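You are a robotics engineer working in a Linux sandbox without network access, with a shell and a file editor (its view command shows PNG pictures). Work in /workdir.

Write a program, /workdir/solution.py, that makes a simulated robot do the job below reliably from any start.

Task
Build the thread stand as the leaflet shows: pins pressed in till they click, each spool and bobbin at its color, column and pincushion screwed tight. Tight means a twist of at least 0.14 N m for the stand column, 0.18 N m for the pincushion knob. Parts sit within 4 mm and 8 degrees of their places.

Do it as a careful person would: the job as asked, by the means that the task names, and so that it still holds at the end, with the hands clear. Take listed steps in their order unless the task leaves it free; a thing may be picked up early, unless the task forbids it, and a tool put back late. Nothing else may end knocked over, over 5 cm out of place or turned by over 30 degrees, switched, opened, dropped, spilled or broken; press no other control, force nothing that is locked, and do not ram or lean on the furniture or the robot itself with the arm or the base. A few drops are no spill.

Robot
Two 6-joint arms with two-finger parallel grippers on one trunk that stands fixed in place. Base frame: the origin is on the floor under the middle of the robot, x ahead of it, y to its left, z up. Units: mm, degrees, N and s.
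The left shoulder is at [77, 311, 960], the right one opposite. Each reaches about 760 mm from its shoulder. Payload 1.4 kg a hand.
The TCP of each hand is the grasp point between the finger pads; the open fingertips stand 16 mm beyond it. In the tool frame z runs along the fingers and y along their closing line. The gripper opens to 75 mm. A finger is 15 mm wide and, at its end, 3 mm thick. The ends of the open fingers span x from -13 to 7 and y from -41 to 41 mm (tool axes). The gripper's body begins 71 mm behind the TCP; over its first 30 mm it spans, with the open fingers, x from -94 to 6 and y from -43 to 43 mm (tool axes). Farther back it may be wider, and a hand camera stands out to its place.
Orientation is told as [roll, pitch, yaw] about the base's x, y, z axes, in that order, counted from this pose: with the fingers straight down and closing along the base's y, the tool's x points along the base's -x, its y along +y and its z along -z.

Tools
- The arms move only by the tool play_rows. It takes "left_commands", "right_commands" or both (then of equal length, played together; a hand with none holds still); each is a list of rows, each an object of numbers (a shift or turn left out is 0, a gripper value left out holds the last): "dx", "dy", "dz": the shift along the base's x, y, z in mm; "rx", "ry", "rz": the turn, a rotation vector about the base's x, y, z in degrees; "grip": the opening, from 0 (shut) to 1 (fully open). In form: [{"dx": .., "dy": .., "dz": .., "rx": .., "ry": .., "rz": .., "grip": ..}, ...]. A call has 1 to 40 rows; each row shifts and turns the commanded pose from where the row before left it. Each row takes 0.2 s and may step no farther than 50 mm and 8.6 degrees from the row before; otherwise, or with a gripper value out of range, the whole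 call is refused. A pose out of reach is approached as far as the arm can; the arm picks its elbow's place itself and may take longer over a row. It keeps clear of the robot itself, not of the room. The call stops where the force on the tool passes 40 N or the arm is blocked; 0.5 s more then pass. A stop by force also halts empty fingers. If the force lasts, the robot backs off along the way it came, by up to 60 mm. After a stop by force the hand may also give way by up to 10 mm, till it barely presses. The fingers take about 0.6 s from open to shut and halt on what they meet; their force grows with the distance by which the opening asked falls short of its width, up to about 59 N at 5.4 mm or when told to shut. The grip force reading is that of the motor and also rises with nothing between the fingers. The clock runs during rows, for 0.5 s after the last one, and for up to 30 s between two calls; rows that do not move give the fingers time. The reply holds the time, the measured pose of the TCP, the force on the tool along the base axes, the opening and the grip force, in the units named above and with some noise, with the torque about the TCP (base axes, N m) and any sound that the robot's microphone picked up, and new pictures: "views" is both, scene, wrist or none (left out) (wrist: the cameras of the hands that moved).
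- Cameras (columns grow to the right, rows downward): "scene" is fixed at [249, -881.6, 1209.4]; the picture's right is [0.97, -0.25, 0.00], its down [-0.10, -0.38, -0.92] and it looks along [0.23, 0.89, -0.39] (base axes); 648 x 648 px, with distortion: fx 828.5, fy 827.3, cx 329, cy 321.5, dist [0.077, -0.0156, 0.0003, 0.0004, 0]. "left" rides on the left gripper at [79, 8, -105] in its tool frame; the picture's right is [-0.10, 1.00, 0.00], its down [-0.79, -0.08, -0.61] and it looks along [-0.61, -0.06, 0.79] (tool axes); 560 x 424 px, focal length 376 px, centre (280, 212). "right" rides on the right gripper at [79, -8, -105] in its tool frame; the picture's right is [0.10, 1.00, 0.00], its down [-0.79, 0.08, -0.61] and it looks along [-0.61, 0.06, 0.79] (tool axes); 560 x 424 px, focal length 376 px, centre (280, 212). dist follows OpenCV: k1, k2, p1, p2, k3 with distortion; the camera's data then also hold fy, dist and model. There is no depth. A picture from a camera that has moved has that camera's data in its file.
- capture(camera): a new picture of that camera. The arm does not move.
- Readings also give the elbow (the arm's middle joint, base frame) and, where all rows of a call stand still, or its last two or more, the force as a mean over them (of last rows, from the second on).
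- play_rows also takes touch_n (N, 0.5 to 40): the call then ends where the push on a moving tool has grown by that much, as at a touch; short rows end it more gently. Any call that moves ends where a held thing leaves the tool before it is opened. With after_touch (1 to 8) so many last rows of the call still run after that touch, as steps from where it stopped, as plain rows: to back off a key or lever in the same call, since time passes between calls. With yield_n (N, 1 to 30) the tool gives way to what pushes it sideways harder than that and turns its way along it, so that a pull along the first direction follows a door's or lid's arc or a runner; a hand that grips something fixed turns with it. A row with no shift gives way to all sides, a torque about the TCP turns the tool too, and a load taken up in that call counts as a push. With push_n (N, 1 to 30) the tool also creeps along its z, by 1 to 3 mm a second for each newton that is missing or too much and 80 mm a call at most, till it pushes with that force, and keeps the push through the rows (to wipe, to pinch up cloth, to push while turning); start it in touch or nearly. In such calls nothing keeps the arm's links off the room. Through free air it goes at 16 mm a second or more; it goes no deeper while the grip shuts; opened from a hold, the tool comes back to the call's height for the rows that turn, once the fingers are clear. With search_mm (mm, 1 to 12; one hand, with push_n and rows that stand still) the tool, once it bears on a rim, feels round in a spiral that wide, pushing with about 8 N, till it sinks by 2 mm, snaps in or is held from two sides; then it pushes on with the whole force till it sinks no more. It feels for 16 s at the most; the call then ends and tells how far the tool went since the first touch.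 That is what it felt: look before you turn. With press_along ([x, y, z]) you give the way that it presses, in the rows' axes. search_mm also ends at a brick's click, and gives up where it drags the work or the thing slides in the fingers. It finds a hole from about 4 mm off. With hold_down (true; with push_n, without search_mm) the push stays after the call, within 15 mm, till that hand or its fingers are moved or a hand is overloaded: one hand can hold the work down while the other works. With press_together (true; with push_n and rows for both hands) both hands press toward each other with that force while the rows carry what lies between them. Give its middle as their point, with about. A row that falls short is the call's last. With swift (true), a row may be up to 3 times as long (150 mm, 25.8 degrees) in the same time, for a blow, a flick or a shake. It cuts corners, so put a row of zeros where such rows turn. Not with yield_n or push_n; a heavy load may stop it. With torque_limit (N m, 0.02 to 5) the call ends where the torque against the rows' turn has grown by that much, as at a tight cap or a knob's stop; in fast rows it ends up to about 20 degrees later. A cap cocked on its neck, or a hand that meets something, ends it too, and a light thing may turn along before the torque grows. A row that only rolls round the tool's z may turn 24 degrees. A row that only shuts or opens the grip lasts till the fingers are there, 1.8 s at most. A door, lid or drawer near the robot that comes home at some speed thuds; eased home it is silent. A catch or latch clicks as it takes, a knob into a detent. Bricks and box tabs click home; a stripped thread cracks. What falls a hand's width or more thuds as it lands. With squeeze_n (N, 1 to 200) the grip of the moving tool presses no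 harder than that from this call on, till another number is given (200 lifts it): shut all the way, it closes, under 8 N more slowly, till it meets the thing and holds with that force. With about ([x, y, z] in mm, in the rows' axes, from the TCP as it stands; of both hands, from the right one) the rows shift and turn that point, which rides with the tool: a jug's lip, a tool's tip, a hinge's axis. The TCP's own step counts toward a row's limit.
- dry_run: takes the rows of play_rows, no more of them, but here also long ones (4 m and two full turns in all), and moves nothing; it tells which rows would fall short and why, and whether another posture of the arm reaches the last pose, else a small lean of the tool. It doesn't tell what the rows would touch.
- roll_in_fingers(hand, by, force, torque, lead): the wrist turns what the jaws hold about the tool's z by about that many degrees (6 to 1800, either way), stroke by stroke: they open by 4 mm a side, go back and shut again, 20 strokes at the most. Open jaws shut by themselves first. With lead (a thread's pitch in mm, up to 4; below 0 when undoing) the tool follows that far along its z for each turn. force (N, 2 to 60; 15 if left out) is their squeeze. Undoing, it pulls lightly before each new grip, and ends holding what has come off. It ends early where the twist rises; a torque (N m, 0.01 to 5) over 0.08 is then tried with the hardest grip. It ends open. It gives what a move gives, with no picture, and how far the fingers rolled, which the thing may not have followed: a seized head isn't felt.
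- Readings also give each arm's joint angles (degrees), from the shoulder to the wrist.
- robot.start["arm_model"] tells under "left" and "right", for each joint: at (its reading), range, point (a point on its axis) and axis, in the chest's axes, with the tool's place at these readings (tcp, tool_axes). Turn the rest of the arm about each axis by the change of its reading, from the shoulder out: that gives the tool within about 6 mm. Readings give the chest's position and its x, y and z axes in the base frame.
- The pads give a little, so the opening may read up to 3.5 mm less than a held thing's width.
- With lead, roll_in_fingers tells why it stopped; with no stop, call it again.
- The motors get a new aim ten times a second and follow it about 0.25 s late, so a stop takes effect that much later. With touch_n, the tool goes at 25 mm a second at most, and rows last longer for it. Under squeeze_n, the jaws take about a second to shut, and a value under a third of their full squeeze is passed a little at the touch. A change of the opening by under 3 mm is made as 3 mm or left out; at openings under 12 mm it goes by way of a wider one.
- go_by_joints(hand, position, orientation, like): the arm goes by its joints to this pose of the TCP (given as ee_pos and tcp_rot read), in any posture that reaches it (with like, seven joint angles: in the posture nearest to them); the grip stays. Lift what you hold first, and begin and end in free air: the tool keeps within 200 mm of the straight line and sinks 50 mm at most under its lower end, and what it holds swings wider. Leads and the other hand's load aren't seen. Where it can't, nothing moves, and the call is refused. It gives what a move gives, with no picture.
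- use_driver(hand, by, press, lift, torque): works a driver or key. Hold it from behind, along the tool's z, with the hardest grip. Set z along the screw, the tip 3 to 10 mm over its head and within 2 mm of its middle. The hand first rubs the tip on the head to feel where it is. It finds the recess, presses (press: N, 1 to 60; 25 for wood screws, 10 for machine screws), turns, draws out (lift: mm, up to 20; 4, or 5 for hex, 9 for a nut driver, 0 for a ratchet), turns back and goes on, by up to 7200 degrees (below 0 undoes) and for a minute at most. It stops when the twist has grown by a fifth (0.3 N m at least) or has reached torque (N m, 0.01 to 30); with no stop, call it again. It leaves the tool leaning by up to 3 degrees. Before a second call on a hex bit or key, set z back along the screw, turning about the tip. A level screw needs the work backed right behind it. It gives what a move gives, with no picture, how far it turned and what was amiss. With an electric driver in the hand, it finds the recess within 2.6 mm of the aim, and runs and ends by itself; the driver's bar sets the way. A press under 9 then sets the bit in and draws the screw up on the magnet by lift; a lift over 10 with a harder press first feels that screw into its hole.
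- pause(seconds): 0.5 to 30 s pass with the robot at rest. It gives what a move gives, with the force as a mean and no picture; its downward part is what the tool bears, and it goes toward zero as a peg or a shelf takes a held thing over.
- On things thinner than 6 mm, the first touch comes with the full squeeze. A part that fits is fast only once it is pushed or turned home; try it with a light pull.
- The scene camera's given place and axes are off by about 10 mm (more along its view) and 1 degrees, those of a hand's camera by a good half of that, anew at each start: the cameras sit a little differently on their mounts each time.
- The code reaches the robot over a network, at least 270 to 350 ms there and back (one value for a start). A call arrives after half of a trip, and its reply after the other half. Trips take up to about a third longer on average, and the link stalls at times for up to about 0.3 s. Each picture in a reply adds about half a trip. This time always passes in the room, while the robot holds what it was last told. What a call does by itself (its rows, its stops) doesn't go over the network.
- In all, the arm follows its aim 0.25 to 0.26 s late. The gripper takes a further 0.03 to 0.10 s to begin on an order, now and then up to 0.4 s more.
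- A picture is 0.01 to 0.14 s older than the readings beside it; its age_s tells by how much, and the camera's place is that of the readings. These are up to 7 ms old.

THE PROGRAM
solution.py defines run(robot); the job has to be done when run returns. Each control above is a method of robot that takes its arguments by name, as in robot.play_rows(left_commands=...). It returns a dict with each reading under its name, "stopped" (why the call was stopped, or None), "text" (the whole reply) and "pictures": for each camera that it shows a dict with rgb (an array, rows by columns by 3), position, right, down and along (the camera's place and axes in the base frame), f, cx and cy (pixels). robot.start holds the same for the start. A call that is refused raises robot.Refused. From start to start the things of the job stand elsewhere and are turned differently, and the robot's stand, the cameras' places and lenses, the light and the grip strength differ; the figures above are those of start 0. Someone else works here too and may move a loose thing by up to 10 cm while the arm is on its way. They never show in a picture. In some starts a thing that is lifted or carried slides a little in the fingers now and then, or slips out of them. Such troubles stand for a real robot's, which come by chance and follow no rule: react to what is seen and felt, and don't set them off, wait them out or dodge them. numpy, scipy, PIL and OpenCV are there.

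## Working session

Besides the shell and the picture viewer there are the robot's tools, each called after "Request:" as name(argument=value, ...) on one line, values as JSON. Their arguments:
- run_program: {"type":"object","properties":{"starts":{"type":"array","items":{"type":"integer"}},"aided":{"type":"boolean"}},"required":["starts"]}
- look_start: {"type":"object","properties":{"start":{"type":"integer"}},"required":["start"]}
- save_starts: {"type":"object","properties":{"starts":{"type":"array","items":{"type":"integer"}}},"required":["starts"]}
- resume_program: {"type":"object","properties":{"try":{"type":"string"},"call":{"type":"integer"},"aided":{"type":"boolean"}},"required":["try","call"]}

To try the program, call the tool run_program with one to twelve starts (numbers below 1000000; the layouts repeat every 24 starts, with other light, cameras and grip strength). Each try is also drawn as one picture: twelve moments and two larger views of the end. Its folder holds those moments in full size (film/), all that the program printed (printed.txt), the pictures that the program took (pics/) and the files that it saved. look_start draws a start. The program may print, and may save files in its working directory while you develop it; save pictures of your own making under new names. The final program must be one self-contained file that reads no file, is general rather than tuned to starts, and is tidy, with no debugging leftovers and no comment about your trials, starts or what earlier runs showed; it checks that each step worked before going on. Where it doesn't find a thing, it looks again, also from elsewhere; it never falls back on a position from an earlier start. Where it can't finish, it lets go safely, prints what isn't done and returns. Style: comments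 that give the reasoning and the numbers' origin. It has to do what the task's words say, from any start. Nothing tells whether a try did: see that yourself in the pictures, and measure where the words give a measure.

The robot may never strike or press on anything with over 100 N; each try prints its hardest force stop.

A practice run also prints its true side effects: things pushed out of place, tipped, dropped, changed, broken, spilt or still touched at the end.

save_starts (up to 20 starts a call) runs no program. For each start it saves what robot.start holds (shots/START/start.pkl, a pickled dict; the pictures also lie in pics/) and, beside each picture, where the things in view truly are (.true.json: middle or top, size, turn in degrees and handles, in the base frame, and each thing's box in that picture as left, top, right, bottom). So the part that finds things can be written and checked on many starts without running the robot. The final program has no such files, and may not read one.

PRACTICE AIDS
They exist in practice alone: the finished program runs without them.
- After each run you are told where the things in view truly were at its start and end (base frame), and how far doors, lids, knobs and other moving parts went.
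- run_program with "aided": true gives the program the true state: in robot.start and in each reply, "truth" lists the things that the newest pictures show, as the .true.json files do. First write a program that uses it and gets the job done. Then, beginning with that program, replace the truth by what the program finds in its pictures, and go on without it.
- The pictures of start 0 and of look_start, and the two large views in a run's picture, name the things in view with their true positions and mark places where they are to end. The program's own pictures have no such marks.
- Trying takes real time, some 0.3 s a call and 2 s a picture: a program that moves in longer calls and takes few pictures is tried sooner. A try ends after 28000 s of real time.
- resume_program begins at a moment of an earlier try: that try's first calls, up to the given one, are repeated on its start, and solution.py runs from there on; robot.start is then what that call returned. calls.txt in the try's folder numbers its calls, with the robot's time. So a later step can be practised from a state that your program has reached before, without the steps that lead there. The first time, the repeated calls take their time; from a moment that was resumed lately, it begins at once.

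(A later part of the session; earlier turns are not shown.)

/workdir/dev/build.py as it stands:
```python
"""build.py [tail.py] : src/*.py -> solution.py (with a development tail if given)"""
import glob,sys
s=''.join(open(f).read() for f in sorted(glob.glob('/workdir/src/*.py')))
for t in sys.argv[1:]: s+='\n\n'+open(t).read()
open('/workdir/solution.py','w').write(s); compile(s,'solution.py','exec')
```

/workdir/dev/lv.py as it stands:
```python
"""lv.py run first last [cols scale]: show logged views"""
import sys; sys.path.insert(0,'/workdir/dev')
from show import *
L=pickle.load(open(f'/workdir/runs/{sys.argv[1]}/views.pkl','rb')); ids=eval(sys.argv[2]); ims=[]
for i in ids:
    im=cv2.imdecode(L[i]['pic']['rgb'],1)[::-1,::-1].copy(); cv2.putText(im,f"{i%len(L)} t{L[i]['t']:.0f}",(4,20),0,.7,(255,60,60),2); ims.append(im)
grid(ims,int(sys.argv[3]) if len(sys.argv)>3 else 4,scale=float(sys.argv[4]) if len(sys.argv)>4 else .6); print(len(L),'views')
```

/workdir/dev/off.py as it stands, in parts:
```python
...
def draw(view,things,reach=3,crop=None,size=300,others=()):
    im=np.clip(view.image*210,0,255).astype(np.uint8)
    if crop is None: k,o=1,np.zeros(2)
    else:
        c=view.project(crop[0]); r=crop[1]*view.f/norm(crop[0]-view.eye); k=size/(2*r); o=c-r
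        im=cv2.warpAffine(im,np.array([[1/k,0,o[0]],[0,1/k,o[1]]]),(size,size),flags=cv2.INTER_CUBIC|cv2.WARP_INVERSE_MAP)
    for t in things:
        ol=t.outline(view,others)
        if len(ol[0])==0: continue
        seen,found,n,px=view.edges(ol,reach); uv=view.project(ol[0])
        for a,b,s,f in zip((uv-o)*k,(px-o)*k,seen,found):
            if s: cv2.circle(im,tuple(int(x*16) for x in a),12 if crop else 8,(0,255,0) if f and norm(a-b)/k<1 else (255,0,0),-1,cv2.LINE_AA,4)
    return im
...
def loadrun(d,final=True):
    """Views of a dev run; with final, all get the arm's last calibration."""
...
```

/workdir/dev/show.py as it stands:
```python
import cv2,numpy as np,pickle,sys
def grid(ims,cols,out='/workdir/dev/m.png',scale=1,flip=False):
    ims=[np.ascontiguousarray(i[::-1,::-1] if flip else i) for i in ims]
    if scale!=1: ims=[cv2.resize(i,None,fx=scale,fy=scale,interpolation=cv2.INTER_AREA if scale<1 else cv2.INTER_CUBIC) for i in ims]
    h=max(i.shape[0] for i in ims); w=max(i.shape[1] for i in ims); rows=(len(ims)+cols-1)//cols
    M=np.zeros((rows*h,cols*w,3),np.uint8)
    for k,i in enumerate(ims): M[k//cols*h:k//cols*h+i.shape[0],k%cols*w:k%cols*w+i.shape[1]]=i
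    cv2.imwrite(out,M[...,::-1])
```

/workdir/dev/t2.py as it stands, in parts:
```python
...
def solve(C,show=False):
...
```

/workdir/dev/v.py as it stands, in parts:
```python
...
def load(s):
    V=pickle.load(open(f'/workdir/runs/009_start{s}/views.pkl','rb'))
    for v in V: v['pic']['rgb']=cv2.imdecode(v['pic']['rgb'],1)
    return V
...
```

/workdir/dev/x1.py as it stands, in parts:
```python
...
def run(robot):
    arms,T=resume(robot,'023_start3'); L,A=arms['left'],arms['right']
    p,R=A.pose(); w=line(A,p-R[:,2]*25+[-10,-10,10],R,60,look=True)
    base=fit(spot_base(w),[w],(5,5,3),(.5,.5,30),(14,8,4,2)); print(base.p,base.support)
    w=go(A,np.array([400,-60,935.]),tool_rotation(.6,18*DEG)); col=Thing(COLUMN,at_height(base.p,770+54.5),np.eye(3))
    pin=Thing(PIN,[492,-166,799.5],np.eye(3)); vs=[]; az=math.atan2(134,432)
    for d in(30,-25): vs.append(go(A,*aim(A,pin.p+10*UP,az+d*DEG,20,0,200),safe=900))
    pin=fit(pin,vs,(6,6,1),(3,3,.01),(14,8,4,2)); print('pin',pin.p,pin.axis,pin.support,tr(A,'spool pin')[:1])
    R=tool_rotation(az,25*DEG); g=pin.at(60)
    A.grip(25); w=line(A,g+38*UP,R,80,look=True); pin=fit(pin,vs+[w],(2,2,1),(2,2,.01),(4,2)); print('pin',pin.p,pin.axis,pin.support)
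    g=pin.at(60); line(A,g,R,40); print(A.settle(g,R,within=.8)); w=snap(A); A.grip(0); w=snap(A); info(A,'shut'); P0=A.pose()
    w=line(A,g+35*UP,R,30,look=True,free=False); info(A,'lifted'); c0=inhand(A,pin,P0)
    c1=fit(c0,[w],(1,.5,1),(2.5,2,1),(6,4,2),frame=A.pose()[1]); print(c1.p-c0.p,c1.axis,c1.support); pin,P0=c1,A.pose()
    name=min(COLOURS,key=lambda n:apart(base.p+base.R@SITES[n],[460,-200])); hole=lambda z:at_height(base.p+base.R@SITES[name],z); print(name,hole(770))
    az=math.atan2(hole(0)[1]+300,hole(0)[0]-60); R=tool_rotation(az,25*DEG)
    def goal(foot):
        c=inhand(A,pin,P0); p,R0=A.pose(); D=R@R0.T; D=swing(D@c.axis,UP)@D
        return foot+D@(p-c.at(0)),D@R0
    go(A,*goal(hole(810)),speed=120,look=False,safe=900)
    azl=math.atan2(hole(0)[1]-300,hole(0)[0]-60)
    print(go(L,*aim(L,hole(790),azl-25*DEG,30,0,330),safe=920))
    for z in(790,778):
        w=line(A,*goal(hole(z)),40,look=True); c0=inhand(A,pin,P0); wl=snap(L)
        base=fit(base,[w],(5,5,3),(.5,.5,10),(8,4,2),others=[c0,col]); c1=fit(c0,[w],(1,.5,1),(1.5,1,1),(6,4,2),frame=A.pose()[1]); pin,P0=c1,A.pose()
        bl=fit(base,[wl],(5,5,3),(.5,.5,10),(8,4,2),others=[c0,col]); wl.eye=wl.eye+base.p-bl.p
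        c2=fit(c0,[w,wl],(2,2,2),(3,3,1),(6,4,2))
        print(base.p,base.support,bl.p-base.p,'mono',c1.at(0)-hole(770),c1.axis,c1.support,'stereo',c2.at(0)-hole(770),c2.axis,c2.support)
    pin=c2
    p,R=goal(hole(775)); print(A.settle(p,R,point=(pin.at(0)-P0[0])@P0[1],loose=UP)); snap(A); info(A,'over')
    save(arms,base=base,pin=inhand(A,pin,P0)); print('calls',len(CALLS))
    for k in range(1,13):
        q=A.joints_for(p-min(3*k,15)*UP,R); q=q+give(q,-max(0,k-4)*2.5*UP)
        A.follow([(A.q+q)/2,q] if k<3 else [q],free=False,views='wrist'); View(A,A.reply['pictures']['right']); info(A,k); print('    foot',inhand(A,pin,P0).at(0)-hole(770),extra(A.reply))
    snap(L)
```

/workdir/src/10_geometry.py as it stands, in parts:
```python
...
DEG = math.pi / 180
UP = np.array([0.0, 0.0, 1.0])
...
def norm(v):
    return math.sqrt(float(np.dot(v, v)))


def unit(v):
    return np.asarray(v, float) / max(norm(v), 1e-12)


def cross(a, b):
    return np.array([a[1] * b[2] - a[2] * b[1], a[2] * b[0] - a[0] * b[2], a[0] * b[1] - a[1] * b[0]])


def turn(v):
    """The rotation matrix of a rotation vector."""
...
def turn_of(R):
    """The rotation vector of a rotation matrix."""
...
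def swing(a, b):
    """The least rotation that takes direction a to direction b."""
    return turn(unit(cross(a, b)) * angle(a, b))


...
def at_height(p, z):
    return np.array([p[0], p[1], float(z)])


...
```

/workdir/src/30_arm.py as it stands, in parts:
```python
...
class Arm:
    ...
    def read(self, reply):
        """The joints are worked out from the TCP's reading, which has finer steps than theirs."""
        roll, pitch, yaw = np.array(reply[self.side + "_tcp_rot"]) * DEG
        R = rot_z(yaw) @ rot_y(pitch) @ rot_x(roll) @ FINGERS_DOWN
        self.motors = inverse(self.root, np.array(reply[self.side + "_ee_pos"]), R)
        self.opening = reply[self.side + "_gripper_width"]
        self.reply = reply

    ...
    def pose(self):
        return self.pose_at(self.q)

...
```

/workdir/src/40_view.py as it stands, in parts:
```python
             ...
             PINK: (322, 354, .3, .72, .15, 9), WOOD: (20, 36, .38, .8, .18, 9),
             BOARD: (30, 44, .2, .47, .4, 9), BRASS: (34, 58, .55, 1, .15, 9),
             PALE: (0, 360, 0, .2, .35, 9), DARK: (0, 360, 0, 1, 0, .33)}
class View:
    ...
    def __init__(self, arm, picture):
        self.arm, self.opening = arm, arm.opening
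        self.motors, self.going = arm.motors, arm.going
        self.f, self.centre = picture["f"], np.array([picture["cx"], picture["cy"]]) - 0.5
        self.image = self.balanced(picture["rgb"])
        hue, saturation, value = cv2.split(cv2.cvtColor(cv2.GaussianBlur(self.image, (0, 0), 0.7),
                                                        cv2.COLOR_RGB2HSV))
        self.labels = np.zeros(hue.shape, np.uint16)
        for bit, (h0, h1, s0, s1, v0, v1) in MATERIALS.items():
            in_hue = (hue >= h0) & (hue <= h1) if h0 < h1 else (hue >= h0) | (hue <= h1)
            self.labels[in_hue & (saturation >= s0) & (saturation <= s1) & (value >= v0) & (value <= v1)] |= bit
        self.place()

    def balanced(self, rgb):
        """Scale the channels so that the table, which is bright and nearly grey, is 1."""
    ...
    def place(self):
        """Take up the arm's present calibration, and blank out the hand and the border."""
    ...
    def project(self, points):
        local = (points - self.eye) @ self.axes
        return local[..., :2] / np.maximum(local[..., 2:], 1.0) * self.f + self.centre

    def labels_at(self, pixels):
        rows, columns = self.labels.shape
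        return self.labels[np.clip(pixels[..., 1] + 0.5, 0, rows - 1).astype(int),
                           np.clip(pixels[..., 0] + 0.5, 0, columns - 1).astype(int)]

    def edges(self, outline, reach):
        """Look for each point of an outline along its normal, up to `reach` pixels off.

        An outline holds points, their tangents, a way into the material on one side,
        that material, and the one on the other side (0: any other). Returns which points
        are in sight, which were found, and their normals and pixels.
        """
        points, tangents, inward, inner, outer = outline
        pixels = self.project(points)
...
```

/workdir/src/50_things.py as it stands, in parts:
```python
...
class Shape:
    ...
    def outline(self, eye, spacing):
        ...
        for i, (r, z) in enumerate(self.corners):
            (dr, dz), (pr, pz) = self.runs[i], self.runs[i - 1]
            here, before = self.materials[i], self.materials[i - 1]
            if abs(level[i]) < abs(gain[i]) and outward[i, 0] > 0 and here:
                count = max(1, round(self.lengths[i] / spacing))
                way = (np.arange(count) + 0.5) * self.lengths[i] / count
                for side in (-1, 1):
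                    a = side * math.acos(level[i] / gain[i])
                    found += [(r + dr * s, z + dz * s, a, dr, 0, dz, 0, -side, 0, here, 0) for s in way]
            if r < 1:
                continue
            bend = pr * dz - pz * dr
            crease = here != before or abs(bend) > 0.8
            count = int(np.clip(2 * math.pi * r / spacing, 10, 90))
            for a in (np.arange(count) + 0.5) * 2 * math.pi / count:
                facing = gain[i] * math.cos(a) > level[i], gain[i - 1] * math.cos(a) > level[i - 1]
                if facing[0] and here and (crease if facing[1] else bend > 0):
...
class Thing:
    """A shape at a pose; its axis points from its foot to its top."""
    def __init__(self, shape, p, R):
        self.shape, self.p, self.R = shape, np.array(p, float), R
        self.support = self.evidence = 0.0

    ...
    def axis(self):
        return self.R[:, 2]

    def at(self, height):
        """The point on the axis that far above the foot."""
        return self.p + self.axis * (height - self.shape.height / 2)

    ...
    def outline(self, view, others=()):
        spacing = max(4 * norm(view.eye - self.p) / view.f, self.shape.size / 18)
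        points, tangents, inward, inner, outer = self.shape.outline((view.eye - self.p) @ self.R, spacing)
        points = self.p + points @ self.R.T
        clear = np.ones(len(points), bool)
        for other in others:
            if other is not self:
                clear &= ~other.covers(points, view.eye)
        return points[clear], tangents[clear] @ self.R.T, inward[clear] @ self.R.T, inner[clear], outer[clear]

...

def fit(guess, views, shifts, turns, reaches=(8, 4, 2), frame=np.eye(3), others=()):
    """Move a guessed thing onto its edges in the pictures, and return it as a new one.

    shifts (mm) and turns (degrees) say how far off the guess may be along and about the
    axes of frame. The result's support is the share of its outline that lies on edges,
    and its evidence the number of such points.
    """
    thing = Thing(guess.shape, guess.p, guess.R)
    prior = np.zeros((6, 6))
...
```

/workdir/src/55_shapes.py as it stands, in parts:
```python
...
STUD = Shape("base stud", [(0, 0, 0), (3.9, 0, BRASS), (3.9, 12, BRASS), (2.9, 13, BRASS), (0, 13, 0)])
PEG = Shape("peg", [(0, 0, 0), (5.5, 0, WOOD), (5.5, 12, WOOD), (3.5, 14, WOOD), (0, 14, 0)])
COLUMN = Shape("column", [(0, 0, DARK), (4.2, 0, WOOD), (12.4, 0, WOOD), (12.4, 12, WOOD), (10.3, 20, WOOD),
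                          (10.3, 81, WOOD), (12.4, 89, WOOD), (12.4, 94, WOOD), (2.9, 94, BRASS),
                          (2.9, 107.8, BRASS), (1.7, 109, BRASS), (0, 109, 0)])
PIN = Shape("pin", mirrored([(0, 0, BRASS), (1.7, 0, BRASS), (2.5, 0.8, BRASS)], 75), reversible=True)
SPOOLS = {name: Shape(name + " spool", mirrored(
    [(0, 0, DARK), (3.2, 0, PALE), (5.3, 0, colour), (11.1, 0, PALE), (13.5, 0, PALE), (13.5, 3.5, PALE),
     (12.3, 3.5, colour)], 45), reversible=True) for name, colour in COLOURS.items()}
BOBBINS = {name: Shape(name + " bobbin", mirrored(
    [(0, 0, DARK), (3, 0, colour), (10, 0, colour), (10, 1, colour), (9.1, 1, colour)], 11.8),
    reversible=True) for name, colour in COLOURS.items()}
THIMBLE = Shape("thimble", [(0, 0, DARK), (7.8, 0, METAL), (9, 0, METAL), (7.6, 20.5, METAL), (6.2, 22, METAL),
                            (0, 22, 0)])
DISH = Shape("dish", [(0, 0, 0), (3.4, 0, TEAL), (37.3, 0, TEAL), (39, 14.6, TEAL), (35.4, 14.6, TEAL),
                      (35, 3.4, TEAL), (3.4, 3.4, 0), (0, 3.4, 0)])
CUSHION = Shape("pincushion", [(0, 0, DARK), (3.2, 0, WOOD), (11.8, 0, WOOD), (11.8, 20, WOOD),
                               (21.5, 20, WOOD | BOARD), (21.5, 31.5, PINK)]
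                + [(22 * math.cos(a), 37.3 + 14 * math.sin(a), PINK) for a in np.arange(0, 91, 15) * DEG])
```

Request:
resume_program(try="024_start3", call=177, aided=true)

```text
start 3: the program ran to its end; ended at 512 s after 43 calls; force stops 0; side effects: stand pin1 is still touched; picture: runs/025_start3/film.png
truly, at the start (base frame, mm): thread stand base middle [535.0, 5.0, 767.0], turned -95.0 degrees; embroidery spool middle [480.0, 296.0, 780.0], turned 86.0 degrees; bobbin middle [356.0, 244.0, 764.0], turned 86.0 degrees; embroidery spool middle [412.0, 180.0, 780.0], turned 86.0 degrees; bobbin middle [420.0, 300.0, 764.0], turned 86.0 degrees; embroidery spool middle [472.0, 176.0, 780.0], turned 86.0 degrees; bobbin middle [382.0, 341.0, 764.0], turned 7.0 degrees; embroidery spool middle [549.0, 338.0, 772.0], turned 16.0 degrees; bobbin middle [360.0, 304.0, 764.0], turned 86.0 degrees; embroidery spool middle [476.0, 236.0, 780.0], turned 86.0 degrees; bobbin middle [352.0, 184.0, 764.0], turned 86.0 degrees; notions dish middle [330.0, -185.0, 765.0], turned 4.0 degrees; thimble middle [455.0, -279.0, 769.0], turned -140.0 degrees; spool pin middle [489.0, -169.0, 799.0], turned 89.0 degrees; spool pin middle [488.0, -206.0, 799.0], turned 89.0 degrees; spool pin middle [487.0, -243.0, 799.0], turned 89.0 degrees
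truly, at the end (base frame, mm): thread stand base middle [455.0, 14.0, 767.0], turned 122.0 degrees; embroidery spool middle [480.0, 296.0, 780.0], turned 86.0 degrees; bobbin middle [356.0, 244.0, 764.0], turned 86.0 degrees; embroidery spool middle [412.0, 180.0, 780.0], turned 86.0 degrees; embroidery spool middle [472.0, 176.0, 780.0], turned 86.0 degrees; bobbin middle [382.0, 341.0, 764.0], turned 7.0 degrees; embroidery spool middle [549.0, 338.0, 772.0], turned 16.0 degrees; bobbin middle [360.0, 304.0, 764.0], turned 86.0 degrees; embroidery spool middle [476.0, 236.0, 780.0], turned 86.0 degrees; bobbin middle [352.0, 184.0, 764.0], turned 86.0 degrees; notions dish middle [331.0, -186.0, 765.0], turned 4.0 degrees; thimble middle [456.0, -281.0, 769.0], turned -140.0 degrees; spool pin middle [452.0, -41.0, 810.0], turned 104.0 degrees; spool pin middle [489.0, -208.0, 799.0], turned 88.0 degrees; spool pin middle [487.0, -245.0, 799.0], turned 88.0 degrees; spool pin middle [486.0, -282.0, 799.0], turned 88.0 degrees
```

```bash
cd /workdir; cat runs/025*/out.txt | cut -c1-250; tail -1 runs/025*/calls.txt;  python dev/lv.py 025_start3 '[2,4,6,7,10,11,-2,-1]'
```

```text
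[456.16  17.36 759.89] 0.8527645989438365
pin [ 495.53 -169.04  799.78] [-0.06  0.05  1.  ] 0.19307722856305318 [([489.0, -169.0, 799.0], 0, 89.0)]
pin [ 494.2  -170.11  799.77] [-0.07 -0.    1.  ] 0.21523683816068323
0.6217646287921846
shut t463 p [ 492.1  -168.53  821.76] lead [-0.41  1.33  0.63 -0.46  0.22 -0.49] F [-1.3, 0.7, 3.8] T [-0.02, 0.07, -0.03] w 3.5 50.0 []
lifted t466 p [ 493.02 -170.65  856.31] lead [-0.37 -1.77 -1.44  1.1  -0.76 -0.55] F [-0.1, 0.0, -1.5] T [0.06, 0.0, 0.02] w 3.5 50.1 []
[ 0.43 -0.35  0.11] [-0.08  0.04  1.  ] 0.1791421868317183
yellow [458.47 -40.   770.  ]
<<run_path>.View object at 0x7fa61839d450>
[456.96  17.79 760.66] 0.8592908446578725 [ 0.58 -0.3   0.11] mono [-0.29  1.85 21.26] [ 0.03 -0.05  1.  ] 0.4326731718605959 stereo [-1.48  1.53 17.73] [ 0.1  -0.01  1.  ] 0.3317087090489561
[456.98  17.84 760.58] 0.8546733275818008 [ 0.95 -0.4   0.34] mono [-0.33 -0.47  7.27] [ 0.01 -0.    1.  ] 0.5063704916708825 stereo [-0.32 -0.33  5.56] [0.05 0.02 1.  ] 0.34753251462490575
1.7799103078782352
over t493 p [454.21 -37.51 835.08] lead [ 0.19 -0.93  0.41 -0.51 -0.52  0.32] F [3.3, 1.3, -0.8] T [0.0, 0.01, 0.02] w 3.5 50.2 []
calls 26
1 t495 p [453.36 -37.81 831.4 ] lead [ 0.16 -2.17  1.48 -1.34 -0.46  0.3 ] F [3.3, 1.8, 0.3] T [-0.01, 0.06, 0.07] w 3.5 49.8 []
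    foot [-0.62 -0.09  0.38] 
2 t496 p [453.53 -37.58 831.01] lead [ 0.15 -1.91  1.66 -1.68 -0.45  0.29] F [4.0, 2.4, 1.2] T [-0.03, 0.08, 0.02] w 3.5 50.1 []
    foot [-0.35  0.19 -0.01] 
3 t498 p [453.38 -37.78 830.95] lead [ 0.18 -1.71  1.53 -1.82 -0.56  0.33] F [3.7, 3.0, 0.4] T [-0.05, 0.06, 0.05] w 3.5 50.4 []
    foot [-0.37  0.19 -0.06] 
4 t499 p [452.98 -37.21 831.39] lead [ 0.1   2.03  1.49 -2.05 -0.43  0.25] F [0.9, -0.6, 11.1] T [-0.09, 0.16, 0.03] w 3.5 49.8 []
    foot [-0.53  0.81  0.4 ] 
5 t501 p [453.02 -37.78 830.78] lead [-0.46  3.04  2.25 -2.25 -0.49  0.39] F [-1.1, -0.8, 12.1] T [-0.1, 0.16, 0.01] w 3.5 49.7 []
    foot [-0.58  0.19 -0.22] 
6 t502 p [452.92 -37.99 830.38] lead [-0.45  3.85  2.65 -1.77 -0.46  0.31] F [-0.5, 0.6, 15.3] T [-0.12, 0.16, 0.01] w 3.5 50.1 []
    foot [-0.68 -0.03 -0.61] 
7 t503 p [452.41 -37.99 830.1 ] lead [-0.49  4.79  2.82 -1.1  -0.44  0.27] F [-1.9, 0.8, 18.9] T [-0.13, 0.19, 0.04] w 3.5 50.5 []
    foot [-1.1   0.02 -0.89] 
8 t505 p [452.98 -37.59 829.64] lead [-0.5   5.64  3.06 -0.58 -0.39  0.18] F [-2.9, -1.2, 19.8] T [-0.08, 0.19, -0.01] w 3.5 50.5 []
    foot [-0.26  0.58 -1.33] 
9 t506 p [452.77 -37.82 829.21] lead [-0.48  6.45  3.45  1.95 -0.43  0.28] F [-1.8, -0.4, 22.0] T [-0.06, 0.13, 0.0] w 3.5 49.9 []
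    foot [-0.48  0.35 -1.75] 
10 t508 p [452.77 -38.02 828.7 ] lead [-0.46  7.16  4.02  2.25 -0.41  0.2 ] F [-1.8, -0.7, 23.1] T [-0.09, 0.12, 0.01] w 3.5 49.6 []
    foot [-0.58  0.09 -2.28] 
11 t509 p [451.   -39.46 827.18] lead [-0.43  7.98  4.21  2.53 -0.43  0.23] F [-3.4, -0.2, 24.6] T [-0.07, 0.15, 0.02] w 3.5 50.6 []
    foot [-2.71 -1.57 -3.83] 
12 t510 p [450.09 -40.21 823.23] lead [-0.45  8.35  4.58  3.07 -0.34  0.2 ] F [-3.0, -0.8, 26.6] T [-0.04, 0.12, 0.0] w 3.5 50.0 []
    foot [-3.93 -2.63 -7.79] 
real 97 cpu 1
220 511.7 s play_rows
27 views
```

```bash
cd /workdir; cat > dev/a1.py <<'E'
exec(open('/workdir/dev/off.py').read())
arms,views=loadrun('025_start3')
S=pickle.load(open('runs/025_start3/state.pkl','rb'))['things']
ims=[]
for i in (2,3,4,5,6): ims.append(draw(views[i],[Thing(PIN,[494.2,-170.1,799.8],swing(UP,unit([-.07,0,1])))],crop=(np.array([494,-170,803.]),48),size=320)[::-1,::-1])
for i in (12,13,18,25,26): ims.append(draw(views[i],[],crop=(np.array([453,-38,800.]),48),size=320)[::-1,::-1])
for i in (10,11,12,18,26): ims.append(draw(views[i],[],crop=(np.array([453,-38,775.]),14),size=320)[::-1,::-1])
grid(ims,5)
E
python dev/a1.py
```

```text
(no output)
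```

View /workdir/dev/m.png

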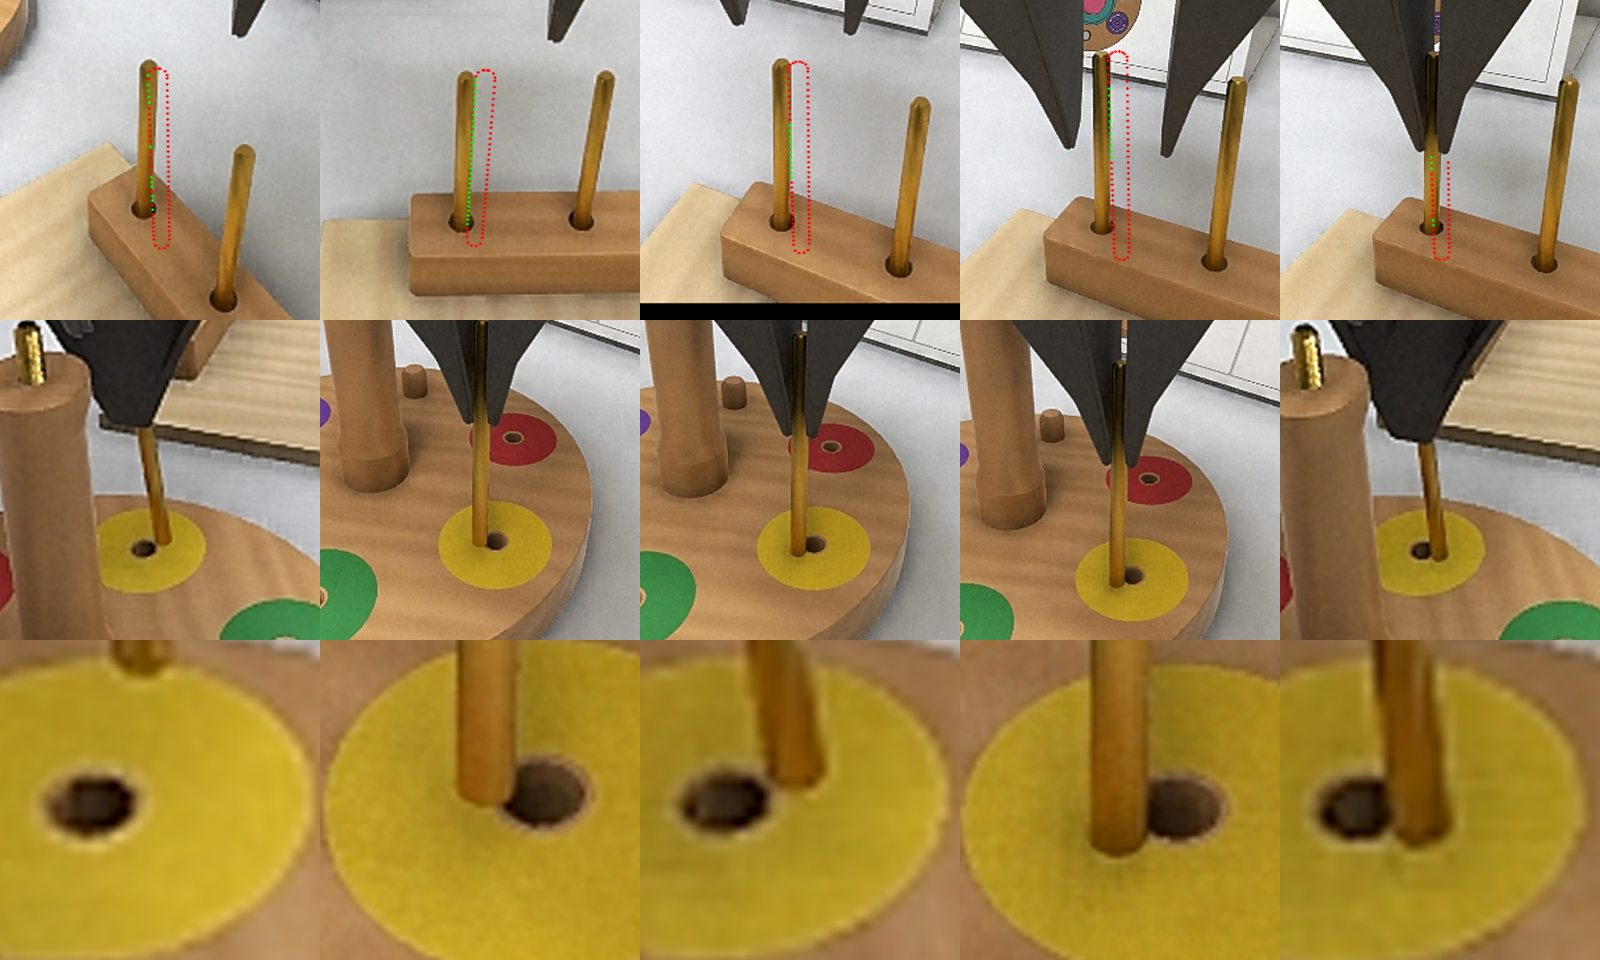

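```bash
cd /workdir
python - <<'E'
s=open('/workdir/src/40_view.py').read()
s=s.replace("BRASS: (34, 58, .55, 1, .15, 9)","BRASS: (28, 60, .56, 1, .1, 9)")
s=s.replace("""        self.place()

    def balanced""","""        self.bars = self.edge_maps()
        self.place()

    def edge_maps(self):
        \"\"\"How clearly an edge runs through each pixel (0 to 255), for 8 directions of its normal.\"\"\"
        soft = cv2.GaussianBlur(self.image, (0, 0), 0.9)
        x, y = cv2.Sobel(soft, -1, 1, 0) / 8, cv2.Sobel(soft, -1, 0, 1) / 8
        plain, slanted = (x * x - y * y).sum(2), 2 * (x * y).sum(2)
        slopes = np.sqrt(np.maximum([plain * math.cos(a) + slanted * math.sin(a)
                                     for a in np.arange(8) * math.pi / 4], 0))
        # The grain of a picture gives slopes of up to about 0.008.
        slopes = np.maximum(slopes - 0.008, 0)
        return (255 * slopes / (slopes + 0.025)).astype(np.uint8)

    def balanced""")
a=s.index("    def edges(self")
s=s[:a]+'''    def trace(self, outline):
        """An outline's pixels and outward normals.

        An outline holds points, their tangents, a way into the material on one side,
        that material, and the one on the other side (0: any other).
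        """
        points, tangents, inward = outline[:3]
        pixels = self.project(points)
        along = self.project(points + 0.1 * tangents) - pixels
        normals = along[:, ::-1] * [1, -1] / (np.hypot(*along.T)[:, None] + 1e-9)
        normals[((self.project(points + 0.1 * inward) - pixels) * normals).sum(1) > 0] *= -1
        return pixels, normals

    def match(self, outline, shifts):
        """For each shift in pixels, how well each point of an outline agrees with the picture.

        An edge with the right material inside counts up to 1, a bare spot -0.25, and
        a point out of sight nothing.
        """
        pixels, normals = self.trace(outline)
        rows, columns = self.labels.shape
        spots = pixels[:, None] + shifts
        u, v = np.clip(spots + 0.5, 0, [columns - 1, rows - 1]).astype(int).transpose(2, 0, 1)
        direction = np.round(np.arctan2(normals[:, 1], normals[:, 0]) * 8 / math.pi).astype(int) % 8
        inner = self.labels_at(spots - 2 * normals[:, None]) & outline[3][:, None] > 0
        agreement = self.bars[direction[:, None], v, u] * np.where(inner, 1.25, 0.4) / 255 - 0.25
        return np.where(self.labels[v, u] & HIDDEN, 0, agreement)

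    def edges(self, outline, reach):
        """Look for each point of an outline along its normal, up to `reach` pixels off.

        Returns which points are in sight, how sure each find is (0 to 1), the normals
        and the pixels found.
        """
        inner, outer = outline[3:]
        pixels, normals = self.trace(outline)
        # Half-pixel steps; 6 more at each end for telling the materials.
        offsets = np.arange(-2 * reach - 6, 2 * reach + 7) / 2
        lines = (pixels[:, None] + normals[:, None] * offsets[:, None]).astype(np.float32)
        colours = cv2.remap(self.image, lines, None, cv2.INTER_LINEAR, borderMode=cv2.BORDER_REPLICATE)
        labels = self.labels_at(lines)
        count = len(offsets) - 12

        def share(mask, *shifts):
            return sum(mask[:, 6 + s:6 + s + count].astype(np.float32) for s in shifts) / len(shifts)

        is_inner = (labels & inner[:, None]) > 0
        is_outer = np.where(outer[:, None] > 0, (labels & outer[:, None]) > 0, ~is_inner)
        hidden = (labels & HIDDEN) > 0
        slope = np.zeros(labels.shape, np.float32)
        slope[:, 1:-1] = np.sqrt(((colours[:, 2:] - colours[:, :-2]) ** 2).sum(2))
        peaks = np.zeros_like(hidden)
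        peaks[:, 1:-1] = (slope[:, 1:-1] >= slope[:, 2:]) & (slope[:, 1:-1] > slope[:, :-2])
        sure = share(peaks, 0) * np.clip(share(slope, 0) / 0.04 - 0.5, 0, 1) * (share(hidden, -2, 0, 2) == 0)
        sure *= 0.3 + 0.7 * share(is_inner, -3, -4, -6)
        merit = sure * np.sqrt(share(slope, 0)) * (0.4 + 0.6 * share(is_outer, 3, 4, 6))
        best = (merit * (1 - 0.5 * (offsets[6:-6] / reach) ** 2)).argmax(1)
        index = np.arange(len(pixels))
        # The edge lies at the middle of the slope's hump.
        near = best[:, None] + np.arange(3, 10)
        hump = np.maximum(slope[index[:, None], near] - 0.55 * slope[index, best + 6][:, None], 0) + 1e-9
        found_at = (hump * offsets[near]).sum(1) / hump.sum(1)
        in_sight = ~hidden[:, len(offsets) // 2]
        return in_sight, in_sight * sure[index, best], normals, pixels + normals * found_at[:, None]
'''
open('/workdir/src/40_view.py','w').write(s)
s=open('/workdir/src/50_things.py').read()
a=s.index("def fit(")
s=s[:a]+'''def search(guess, views, spans, frame=np.eye(3), others=()):
    """Try a guessed thing at all places up to `spans` mm along the first two axes of frame.

    Returns it at the best one, with the agreement summed over its outline as evidence.
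    """
    step = max(1.7 * min(norm(view.eye - guess.p) / view.f for view in views), max(spans) / 22)
    a, b = (grid.ravel() for grid in np.meshgrid(*[np.arange(-int(s / step), int(s / step) + 1) for s in spans]))
    places = guess.p + step * (np.outer(a, frame[:, 0]) + np.outer(b, frame[:, 1]))
    total = np.zeros(len(places))
    for view in views:
        outline = guess.outline(view, others)
        skip = len(outline[0]) // 90 + 1
        shifts = view.project(places) - view.project(guess.p)
        total += skip * view.match([column[::skip] for column in outline], shifts).sum(0)
    best = (total - 0.1 * abs(total.max()) * (a * a + b * b) * (step / max(spans)) ** 2).argmax()
    thing = Thing(guess.shape, places[best], guess.R)
    thing.evidence = total[best]
    return thing


def fit(guess, views, shifts, turns, reaches=(4, 3, 2), frame=np.eye(3), others=(), pivot=None, start=None):
    """Move a guessed thing onto its edges in the pictures, and return it as a new one.

    shifts (mm) and turns (degrees) say how far off the guess may be along and about the
    axes of frame, at the point pivot. The result's support is the share of its outline
    that lies on edges, and its evidence the number of such points.
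    """
    thing = Thing(guess.shape, (start or guess).p, (start or guess).R)
    prior = np.zeros((6, 6))
    prior[:3, :3] = frame.T / np.array(shifts, float)[:, None]
    prior[3:, 3:] = frame.T / (np.array(turns, float)[:, None] * DEG)
    lever = np.zeros(3) if pivot is None else (pivot - guess.p) @ guess.R
    for reach in reaches:
        slopes, misses, sures, weights, in_sight = [np.zeros((0, 6))], [[]], [[]], [[]], 0
        for view in views:
            outline = thing.outline(view, others)
            if len(outline[0]) == 0:
                continue
            seen, sure, normals, pixels = view.edges(outline, reach)
            in_sight += seen.sum()
            points, sure, normals, pixels = (a[sure > 0] for a in (outline[0], sure, normals, pixels))
            # How each point's pixel moves along its normal as the point moves.
            local = (points - view.eye) @ view.axes
            slope = np.c_[normals, -(normals * local[:, :2]).sum(1) / local[:, 2]] * (view.f / local[:, 2:])
            slope = slope @ view.axes.T
            slopes.append(np.c_[slope, np.cross(points - thing.p - thing.R @ lever, slope)])
            misses.append(((pixels - view.project(points)) * normals).sum(1))
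            sures.append(sure)
            # Errors within a picture are related: it counts as 20 points of 0.4 pixels at most.
            weights.append(sure * min(1, 20 / max(sure.sum(), 1)) / 0.4 ** 2)
        slopes, misses, sures, weights = (np.concatenate(a) for a in (slopes, misses, sures, weights))
        anchor = thing.p + thing.R @ lever
        drift = prior @ np.r_[anchor - guess.p - guess.R @ lever, turn_of(thing.R @ guess.R.T)]
        left = misses
        for scale in (reach, reach / 2, reach / 3, reach / 3):
            weighted = slopes.T * (weights / (1 + (left / scale) ** 2) ** 2)
            step = np.linalg.solve(weighted @ slopes + prior.T @ prior, weighted @ misses - prior.T @ drift)
            left = misses - slopes @ step
        thing.R = turn(step[3:]) @ thing.R
        thing.p = anchor + step[:3] - thing.R @ lever
        thing.evidence = float(sures @ np.exp(-(left / 1.2) ** 2))
        thing.support, thing.in_sight = thing.evidence / max(in_sight, 1), in_sight
        if thing.evidence < 3:
            break
    return thing
'''
s=s.replace("self.support = self.evidence = 0.0","self.support = self.evidence = self.in_sight = 0.0")
s=s.replace("""            if other is not self:
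                clear &= ~other.covers""","""            if norm(other.p - self.p) > 1 or other.shape is not self.shape:
                clear &= ~other.covers""")
open('/workdir/src/50_things.py','w').write(s)
s=open('/workdir/dev/off.py').read()
s=s.replace("if f and norm","if f>.5 and norm")
open('/workdir/dev/off.py','w').write(s)
E
cat > dev/a1.py <<'E'
exec(open('/workdir/dev/off.py').read())
arms,views=loadrun('025_start3')
g=Thing(PIN,[492,-166,799.5],np.eye(3)); t0=time.time()
s=search(g,views[2:5],(10,10)); print(s.p,s.evidence,time.time()-t0)
p=fit(s,views[2:6],(2,2,1),(3,3,.01)); print(p.p,p.axis,p.support,time.time()-t0)
ims=[draw(views[i],[p],crop=(p.p,45),size=380)[::-1,::-1] for i in (2,3,4,5)]
for i in (2,3,4,5):
    w=views[i]; c=cv2.remap(w.image,w.project(np.array([p.at(h) for h in range(25,72,8)]))[None].astype(np.float32),None,1); print(cv2.cvtColor(c,cv2.COLOR_RGB2HSV)[0].T)
grid(ims,4)
E
python dev/a1.py
```

```text
[ 494.36 -169.93  799.5 ] 25.226862745098046 0.0069696903228759766
[ 494.26 -169.89  799.35] [-0.02 -0.01  1.  ] 0.24363443357919243 0.0162355899810791
[[ 30.34  30.57  70.69  93.27 103.08 194.28]
 [  0.53   0.29   0.01   0.01   0.01   0.01]
 [  0.61   0.73   0.89   0.92   0.95   0.98]]
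[[30.17 36.15 55.72 39.02 45.23 55.06]
 [ 0.54  0.06  0.05  0.05  0.05  0.06]
 [ 0.6   0.75  0.8   0.79  0.78  0.8 ]]
[[ 29.84 217.99  71.35  97.89  82.98  35.16]
 [  0.53   0.     0.01   0.01   0.01   0.01]
 [  0.68   0.91   0.94   0.94   0.93   0.92]]
[[286.68 146.71  20.14 165.99 187.55 232.47]
 [  0.01   0.02   0.01   0.01   0.01   0.02]
 [  0.86   0.85   0.82   0.9    0.96   0.9 ]]
```

```bash
cd /workdir; cat > dev/a1.py <<'E'
exec(open('/workdir/dev/off.py').read())
arms,views=loadrun('025_start3')
g=Thing(PIN,[492,-166,799.5],np.eye(3)); ims=[]
for w in views[2:6]:
    ol=g.outline(w); sh=np.array([(u,0) for u in range(-14,15)]); m=w.match(ol,sh); px,n=w.trace(ol)
    print(len(px),m[n[:,0]>.7].sum(0).round().astype(int)); print('  ',m[n[:,0]<-.7].sum(0).round().astype(int))
    c=w.project(g.p).astype(int); sl=np.s_[c[1]-70:c[1]+70,c[0]-35:c[0]+35]
    ims+=[np.clip(w.image[sl]*210,0,255).astype(np.uint8),np.dstack([w.bars[0][sl],(w.labels[sl]&BRASS>0)*np.uint8(120),w.bars[0][sl]])]
grid(ims,8,scale=2.8)
E
python dev/a1.py
```

```text
76 [-8 -8 -8 -7 -8 -8 -8 -8 -8 -8 -7 -7 -2  0  2  1  2  5  9  7  6 13 16 18 16  0 -4 -7 -8]
   [-8 -8 -4  0 16 19 18 12  9  9  7  2  2  2  1  0 -3 -7 -7 -7 -7 -7 -6 -6 -7 -7 -7 -7 -7]
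78 [-9 -9 -8 -9 -9 -8 -8 -8 -8 -8 -8 -8 -7 -5  0  0  3  4  1  2  5  7  6 13 15 18 10  0 -6]
   [-8 -8 -7 -5 -1 13 16 18 15  7  3  2  5  2  2  1  1 -1 -5 -8 -8 -8 -8 -8 -8 -8 -8 -8 -8]
82 [-9 -9 -9 -8 -8 -9 -9 -9 -8 -9 -9 -8 -7 -4  0  1  2  2  4 11  9  2  1  5  8 13 19 18 11]
   [-7 -5  4 10 19 18 16 14 13  7 -2  1  4  0  2  2  1  0 -5 -8 -9 -9 -9 -9 -9 -9 -9 -8 -8]
84 [-8 -8 -8 -8 -9 -9 -9 -9 -9 -9 -9 -8 -8 -7 -4  1  1  2  1  5 11  8  8  5  9 12 11 15 18]
   [-6 -1  9 21 19 18 14  7 11 11  8  6  6  0  1  2  0  0 -5 -8 -8 -7 -6 -6 -6 -6 -6 -5 -5]
```

View /workdir/dev/m.png

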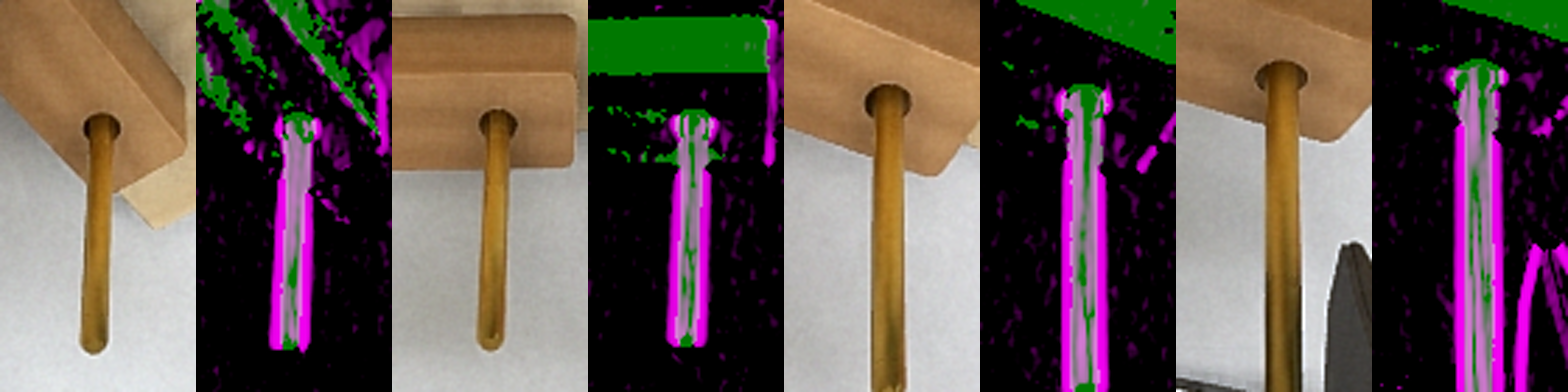

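```bash
cd /workdir; sed -i 's/a, dr, 0, dz, 0, -side, 0, here, 0) for s in way/a, dr, 0, dz, -dz, 0, dr, here, 0) for s in way/' src/50_things.py
cat > dev/a1.py <<'E'
exec(open('/workdir/dev/off.py').read())
arms,views=loadrun('025_start3')
g=Thing(PIN,[492,-166,799.5],np.eye(3)); t0=time.time()
s=search(g,views[2:5],(10,10)); print(s.p,s.evidence,time.time()-t0)
p=fit(s,views[2:6],(2,2,1),(3,3,.01)); print(p.p,p.axis,p.support,time.time()-t0)
ims=[draw(views[i],[p],crop=(p.p,45),size=300)[::-1,::-1] for i in (2,5)]
c=fit(search(Thing(COLUMN,[456,17,824.5],np.eye(3)),[views[11]],(5,5)),[views[11]],(2,2,2),(1,1,1)); print(c.p,c.support); ims.append(draw(views[11],[c],crop=(c.p,62),size=300)[::-1,::-1])
arms,views=loadrun('015_start14'); T=lambda i: views[i].tag[1]
for sh,ids,z in ((COLUMN,(14,15,16),758),(CUSHION,(17,18),758),(DISH,(19,20),758),(THIMBLE,(15,),750),(STUD,(24,25),770),(PEG,(26,27),770),(SPOOLS['yellow'],(28,29),758),(BOBBINS['blue'],(30,31),758)):
    for i in ids[:2]:
        g=Thing(sh,at_height(T(23 if sh is THIMBLE else i),z+sh.height/2),np.eye(3)); t=fit(search(g,[views[i]],(10,10)),[views[i]],(3,3,3),(1,1,1)); print(sh.name,t.at(0),t.axis[:2],'%.2f'%t.support)
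        if i==ids[0] or sh in (DISH,CUSHION,SPOOLS['yellow'],COLUMN): ims.append(draw(views[i],[t],crop=(t.p,sh.size*1.15),size=300)[::-1,::-1])
grid(ims,5)
E
python dev/a1.py
```

```text
[ 492.   -165.21  799.5 ] 112.51705882352942 0.007510185241699219
[ 492.63 -165.05  798.72] [-0. -0.  1.] 0.6612700649628676 0.017271995544433594
[456.78  17.53 825.78] 0.7912784169560878
column [ 447.49 -225.99  759.54] [-0.01  0.01] 0.82
column [ 444.78 -224.31  759.3 ] [0.01 0.  ] 0.77
pincushion [ 383.69 -215.1   756.37] [-0.01  0.01] 0.75
pincushion [ 382.64 -214.35  753.27] [0.01 0.  ] 0.68
dish [415.7  -55.2  758.36] [-0. -0.] 0.80
dish [413.82 -56.87 755.52] [ 0.01 -0.  ] 0.88
thimble [ 561.6  -192.6   748.98] [-0.   -0.02] 0.66
base stud [540.83 141.18 767.06] [-0.   -0.01] 0.66
base stud [536.34 142.33 770.16] [-0.01 -0.  ] 0.68
peg [544.23 199.46 769.54] [-0. -0.] 0.92
peg [542.32 200.2  771.48] [0. 0.] 0.69
yellow spool [470.31 318.93 757.98] [ 0.01 -0.  ] 0.54
yellow spool [471.8  317.94 759.31] [ 0.01 -0.  ] 0.60
blue bobbin [431.94 463.59 758.17] [-0. -0.] 0.72
blue bobbin [432.84 464.08 759.89] [-0.  0.] 0.73
```

View /workdir/dev/m.png

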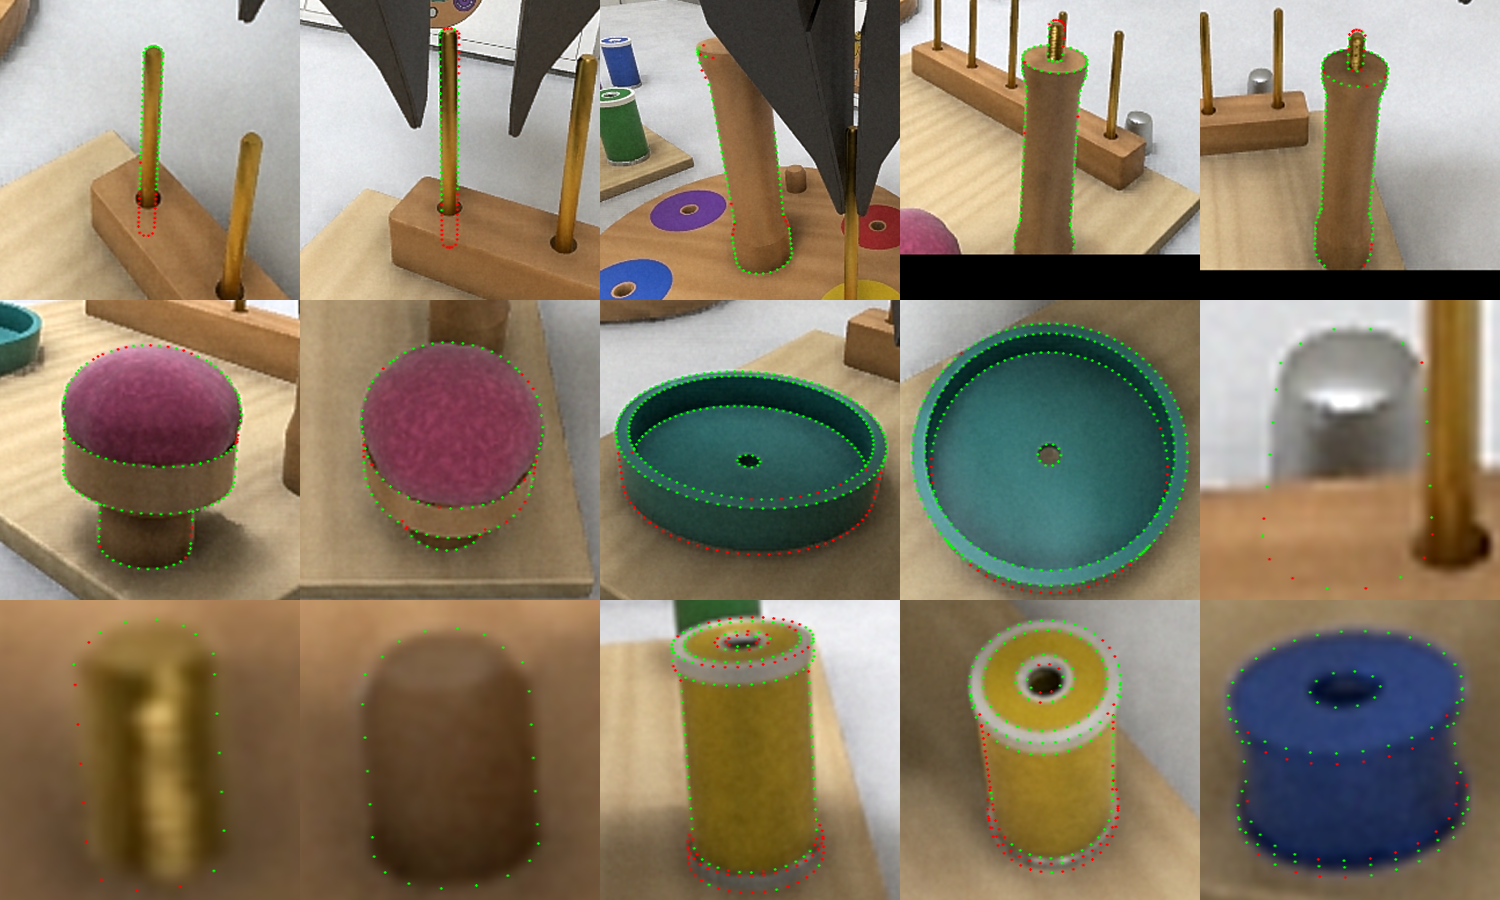

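```bash
cd /workdir; python - <<'E'
s=open('dev/x1.py').read()
s=s.replace("pin=fit(pin,vs,(6,6,1),(3,3,.01),(14,8,4,2))","pin=fit(search(pin,vs,(10,10)),vs,(2,2,1),(3,3,.01))")
s=s.replace("c1=fit(c0,[w],(1,.5,1),(2.5,2,1),(6,4,2),frame=A.pose()[1])","c1=fit(c0,[w],(.7,.5,1),(2.5,2,1),(6,4,2),frame=A.pose()[1],pivot=A.pose()[0])")
s=s.replace("c1=fit(c0,[w],(1,.5,1),(1.5,1,1),(6,4,2),frame=A.pose()[1])","c1=fit(c0,[w],(.5,.5,.5),(1.5,1,1),(4,3,2),frame=A.pose()[1],pivot=A.pose()[0])")
s=s.replace("    pin=c2\n","").replace("hole(775)","hole(774)").replace("range(1,13)","range(1,15)").replace("min(3*k,15)","min(3*k,18)").replace("max(0,k-4)*2.5","max(0,k-5)*2.5")
open('dev/x1.py','w').write(s)
E
python dev/build.py dev/tail.py dev/cal.py dev/x1.py
```

```text
(no output)
```

Request:
resume_program(try="024_start3", call=177, aided=true)

```text
start 3: the program ran to its end; ended at 512 s after 42 calls; force stops 0; side effects: stand pin1 is still touched; picture: runs/026_start3/film.png
truly, at the start (base frame, mm): thread stand base middle [535.0, 5.0, 767.0], turned -95.0 degrees; embroidery spool middle [480.0, 296.0, 780.0], turned 86.0 degrees; bobbin middle [356.0, 244.0, 764.0], turned 86.0 degrees; embroidery spool middle [412.0, 180.0, 780.0], turned 86.0 degrees; bobbin middle [420.0, 300.0, 764.0], turned 86.0 degrees; embroidery spool middle [472.0, 176.0, 780.0], turned 86.0 degrees; bobbin middle [382.0, 341.0, 764.0], turned 7.0 degrees; embroidery spool middle [549.0, 338.0, 772.0], turned 16.0 degrees; bobbin middle [360.0, 304.0, 764.0], turned 86.0 degrees; embroidery spool middle [476.0, 236.0, 780.0], turned 86.0 degrees; bobbin middle [352.0, 184.0, 764.0], turned 86.0 degrees; notions dish middle [330.0, -185.0, 765.0], turned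 4.0 degrees; thimble middle [455.0, -279.0, 769.0], turned -140.0 degrees; spool pin middle [489.0, -169.0, 799.0], turned 89.0 degrees; spool pin middle [488.0, -206.0, 799.0], turned 89.0 degrees; spool pin middle [487.0, -243.0, 799.0], turned 89.0 degrees
truly, at the end (base frame, mm): thread stand base middle [456.0, 14.0, 768.0], turned 122.0 degrees; embroidery spool middle [480.0, 296.0, 780.0], turned 86.0 degrees; bobbin middle [356.0, 244.0, 764.0], turned 86.0 degrees; embroidery spool middle [412.0, 180.0, 780.0], turned 86.0 degrees; embroidery spool middle [472.0, 176.0, 780.0], turned 86.0 degrees; bobbin middle [382.0, 341.0, 764.0], turned 7.0 degrees; embroidery spool middle [549.0, 338.0, 772.0], turned 16.0 degrees; bobbin middle [360.0, 304.0, 764.0], turned 86.0 degrees; embroidery spool middle [476.0, 236.0, 780.0], turned 86.0 degrees; bobbin middle [352.0, 184.0, 764.0], turned 86.0 degrees; notions dish middle [330.0, -185.0, 765.0], turned 4.0 degrees; thimble middle [455.0, -279.0, 769.0], turned -140.0 degrees; spool pin middle [457.0, -43.0, 798.0], turned 105.0 degrees; spool pin middle [488.0, -206.0, 799.0], turned 89.0 degrees; spool pin middle [487.0, -243.0, 799.0], turned 89.0 degrees; spool pin middle [486.0, -280.0, 799.0], turned 89.0 degrees
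```

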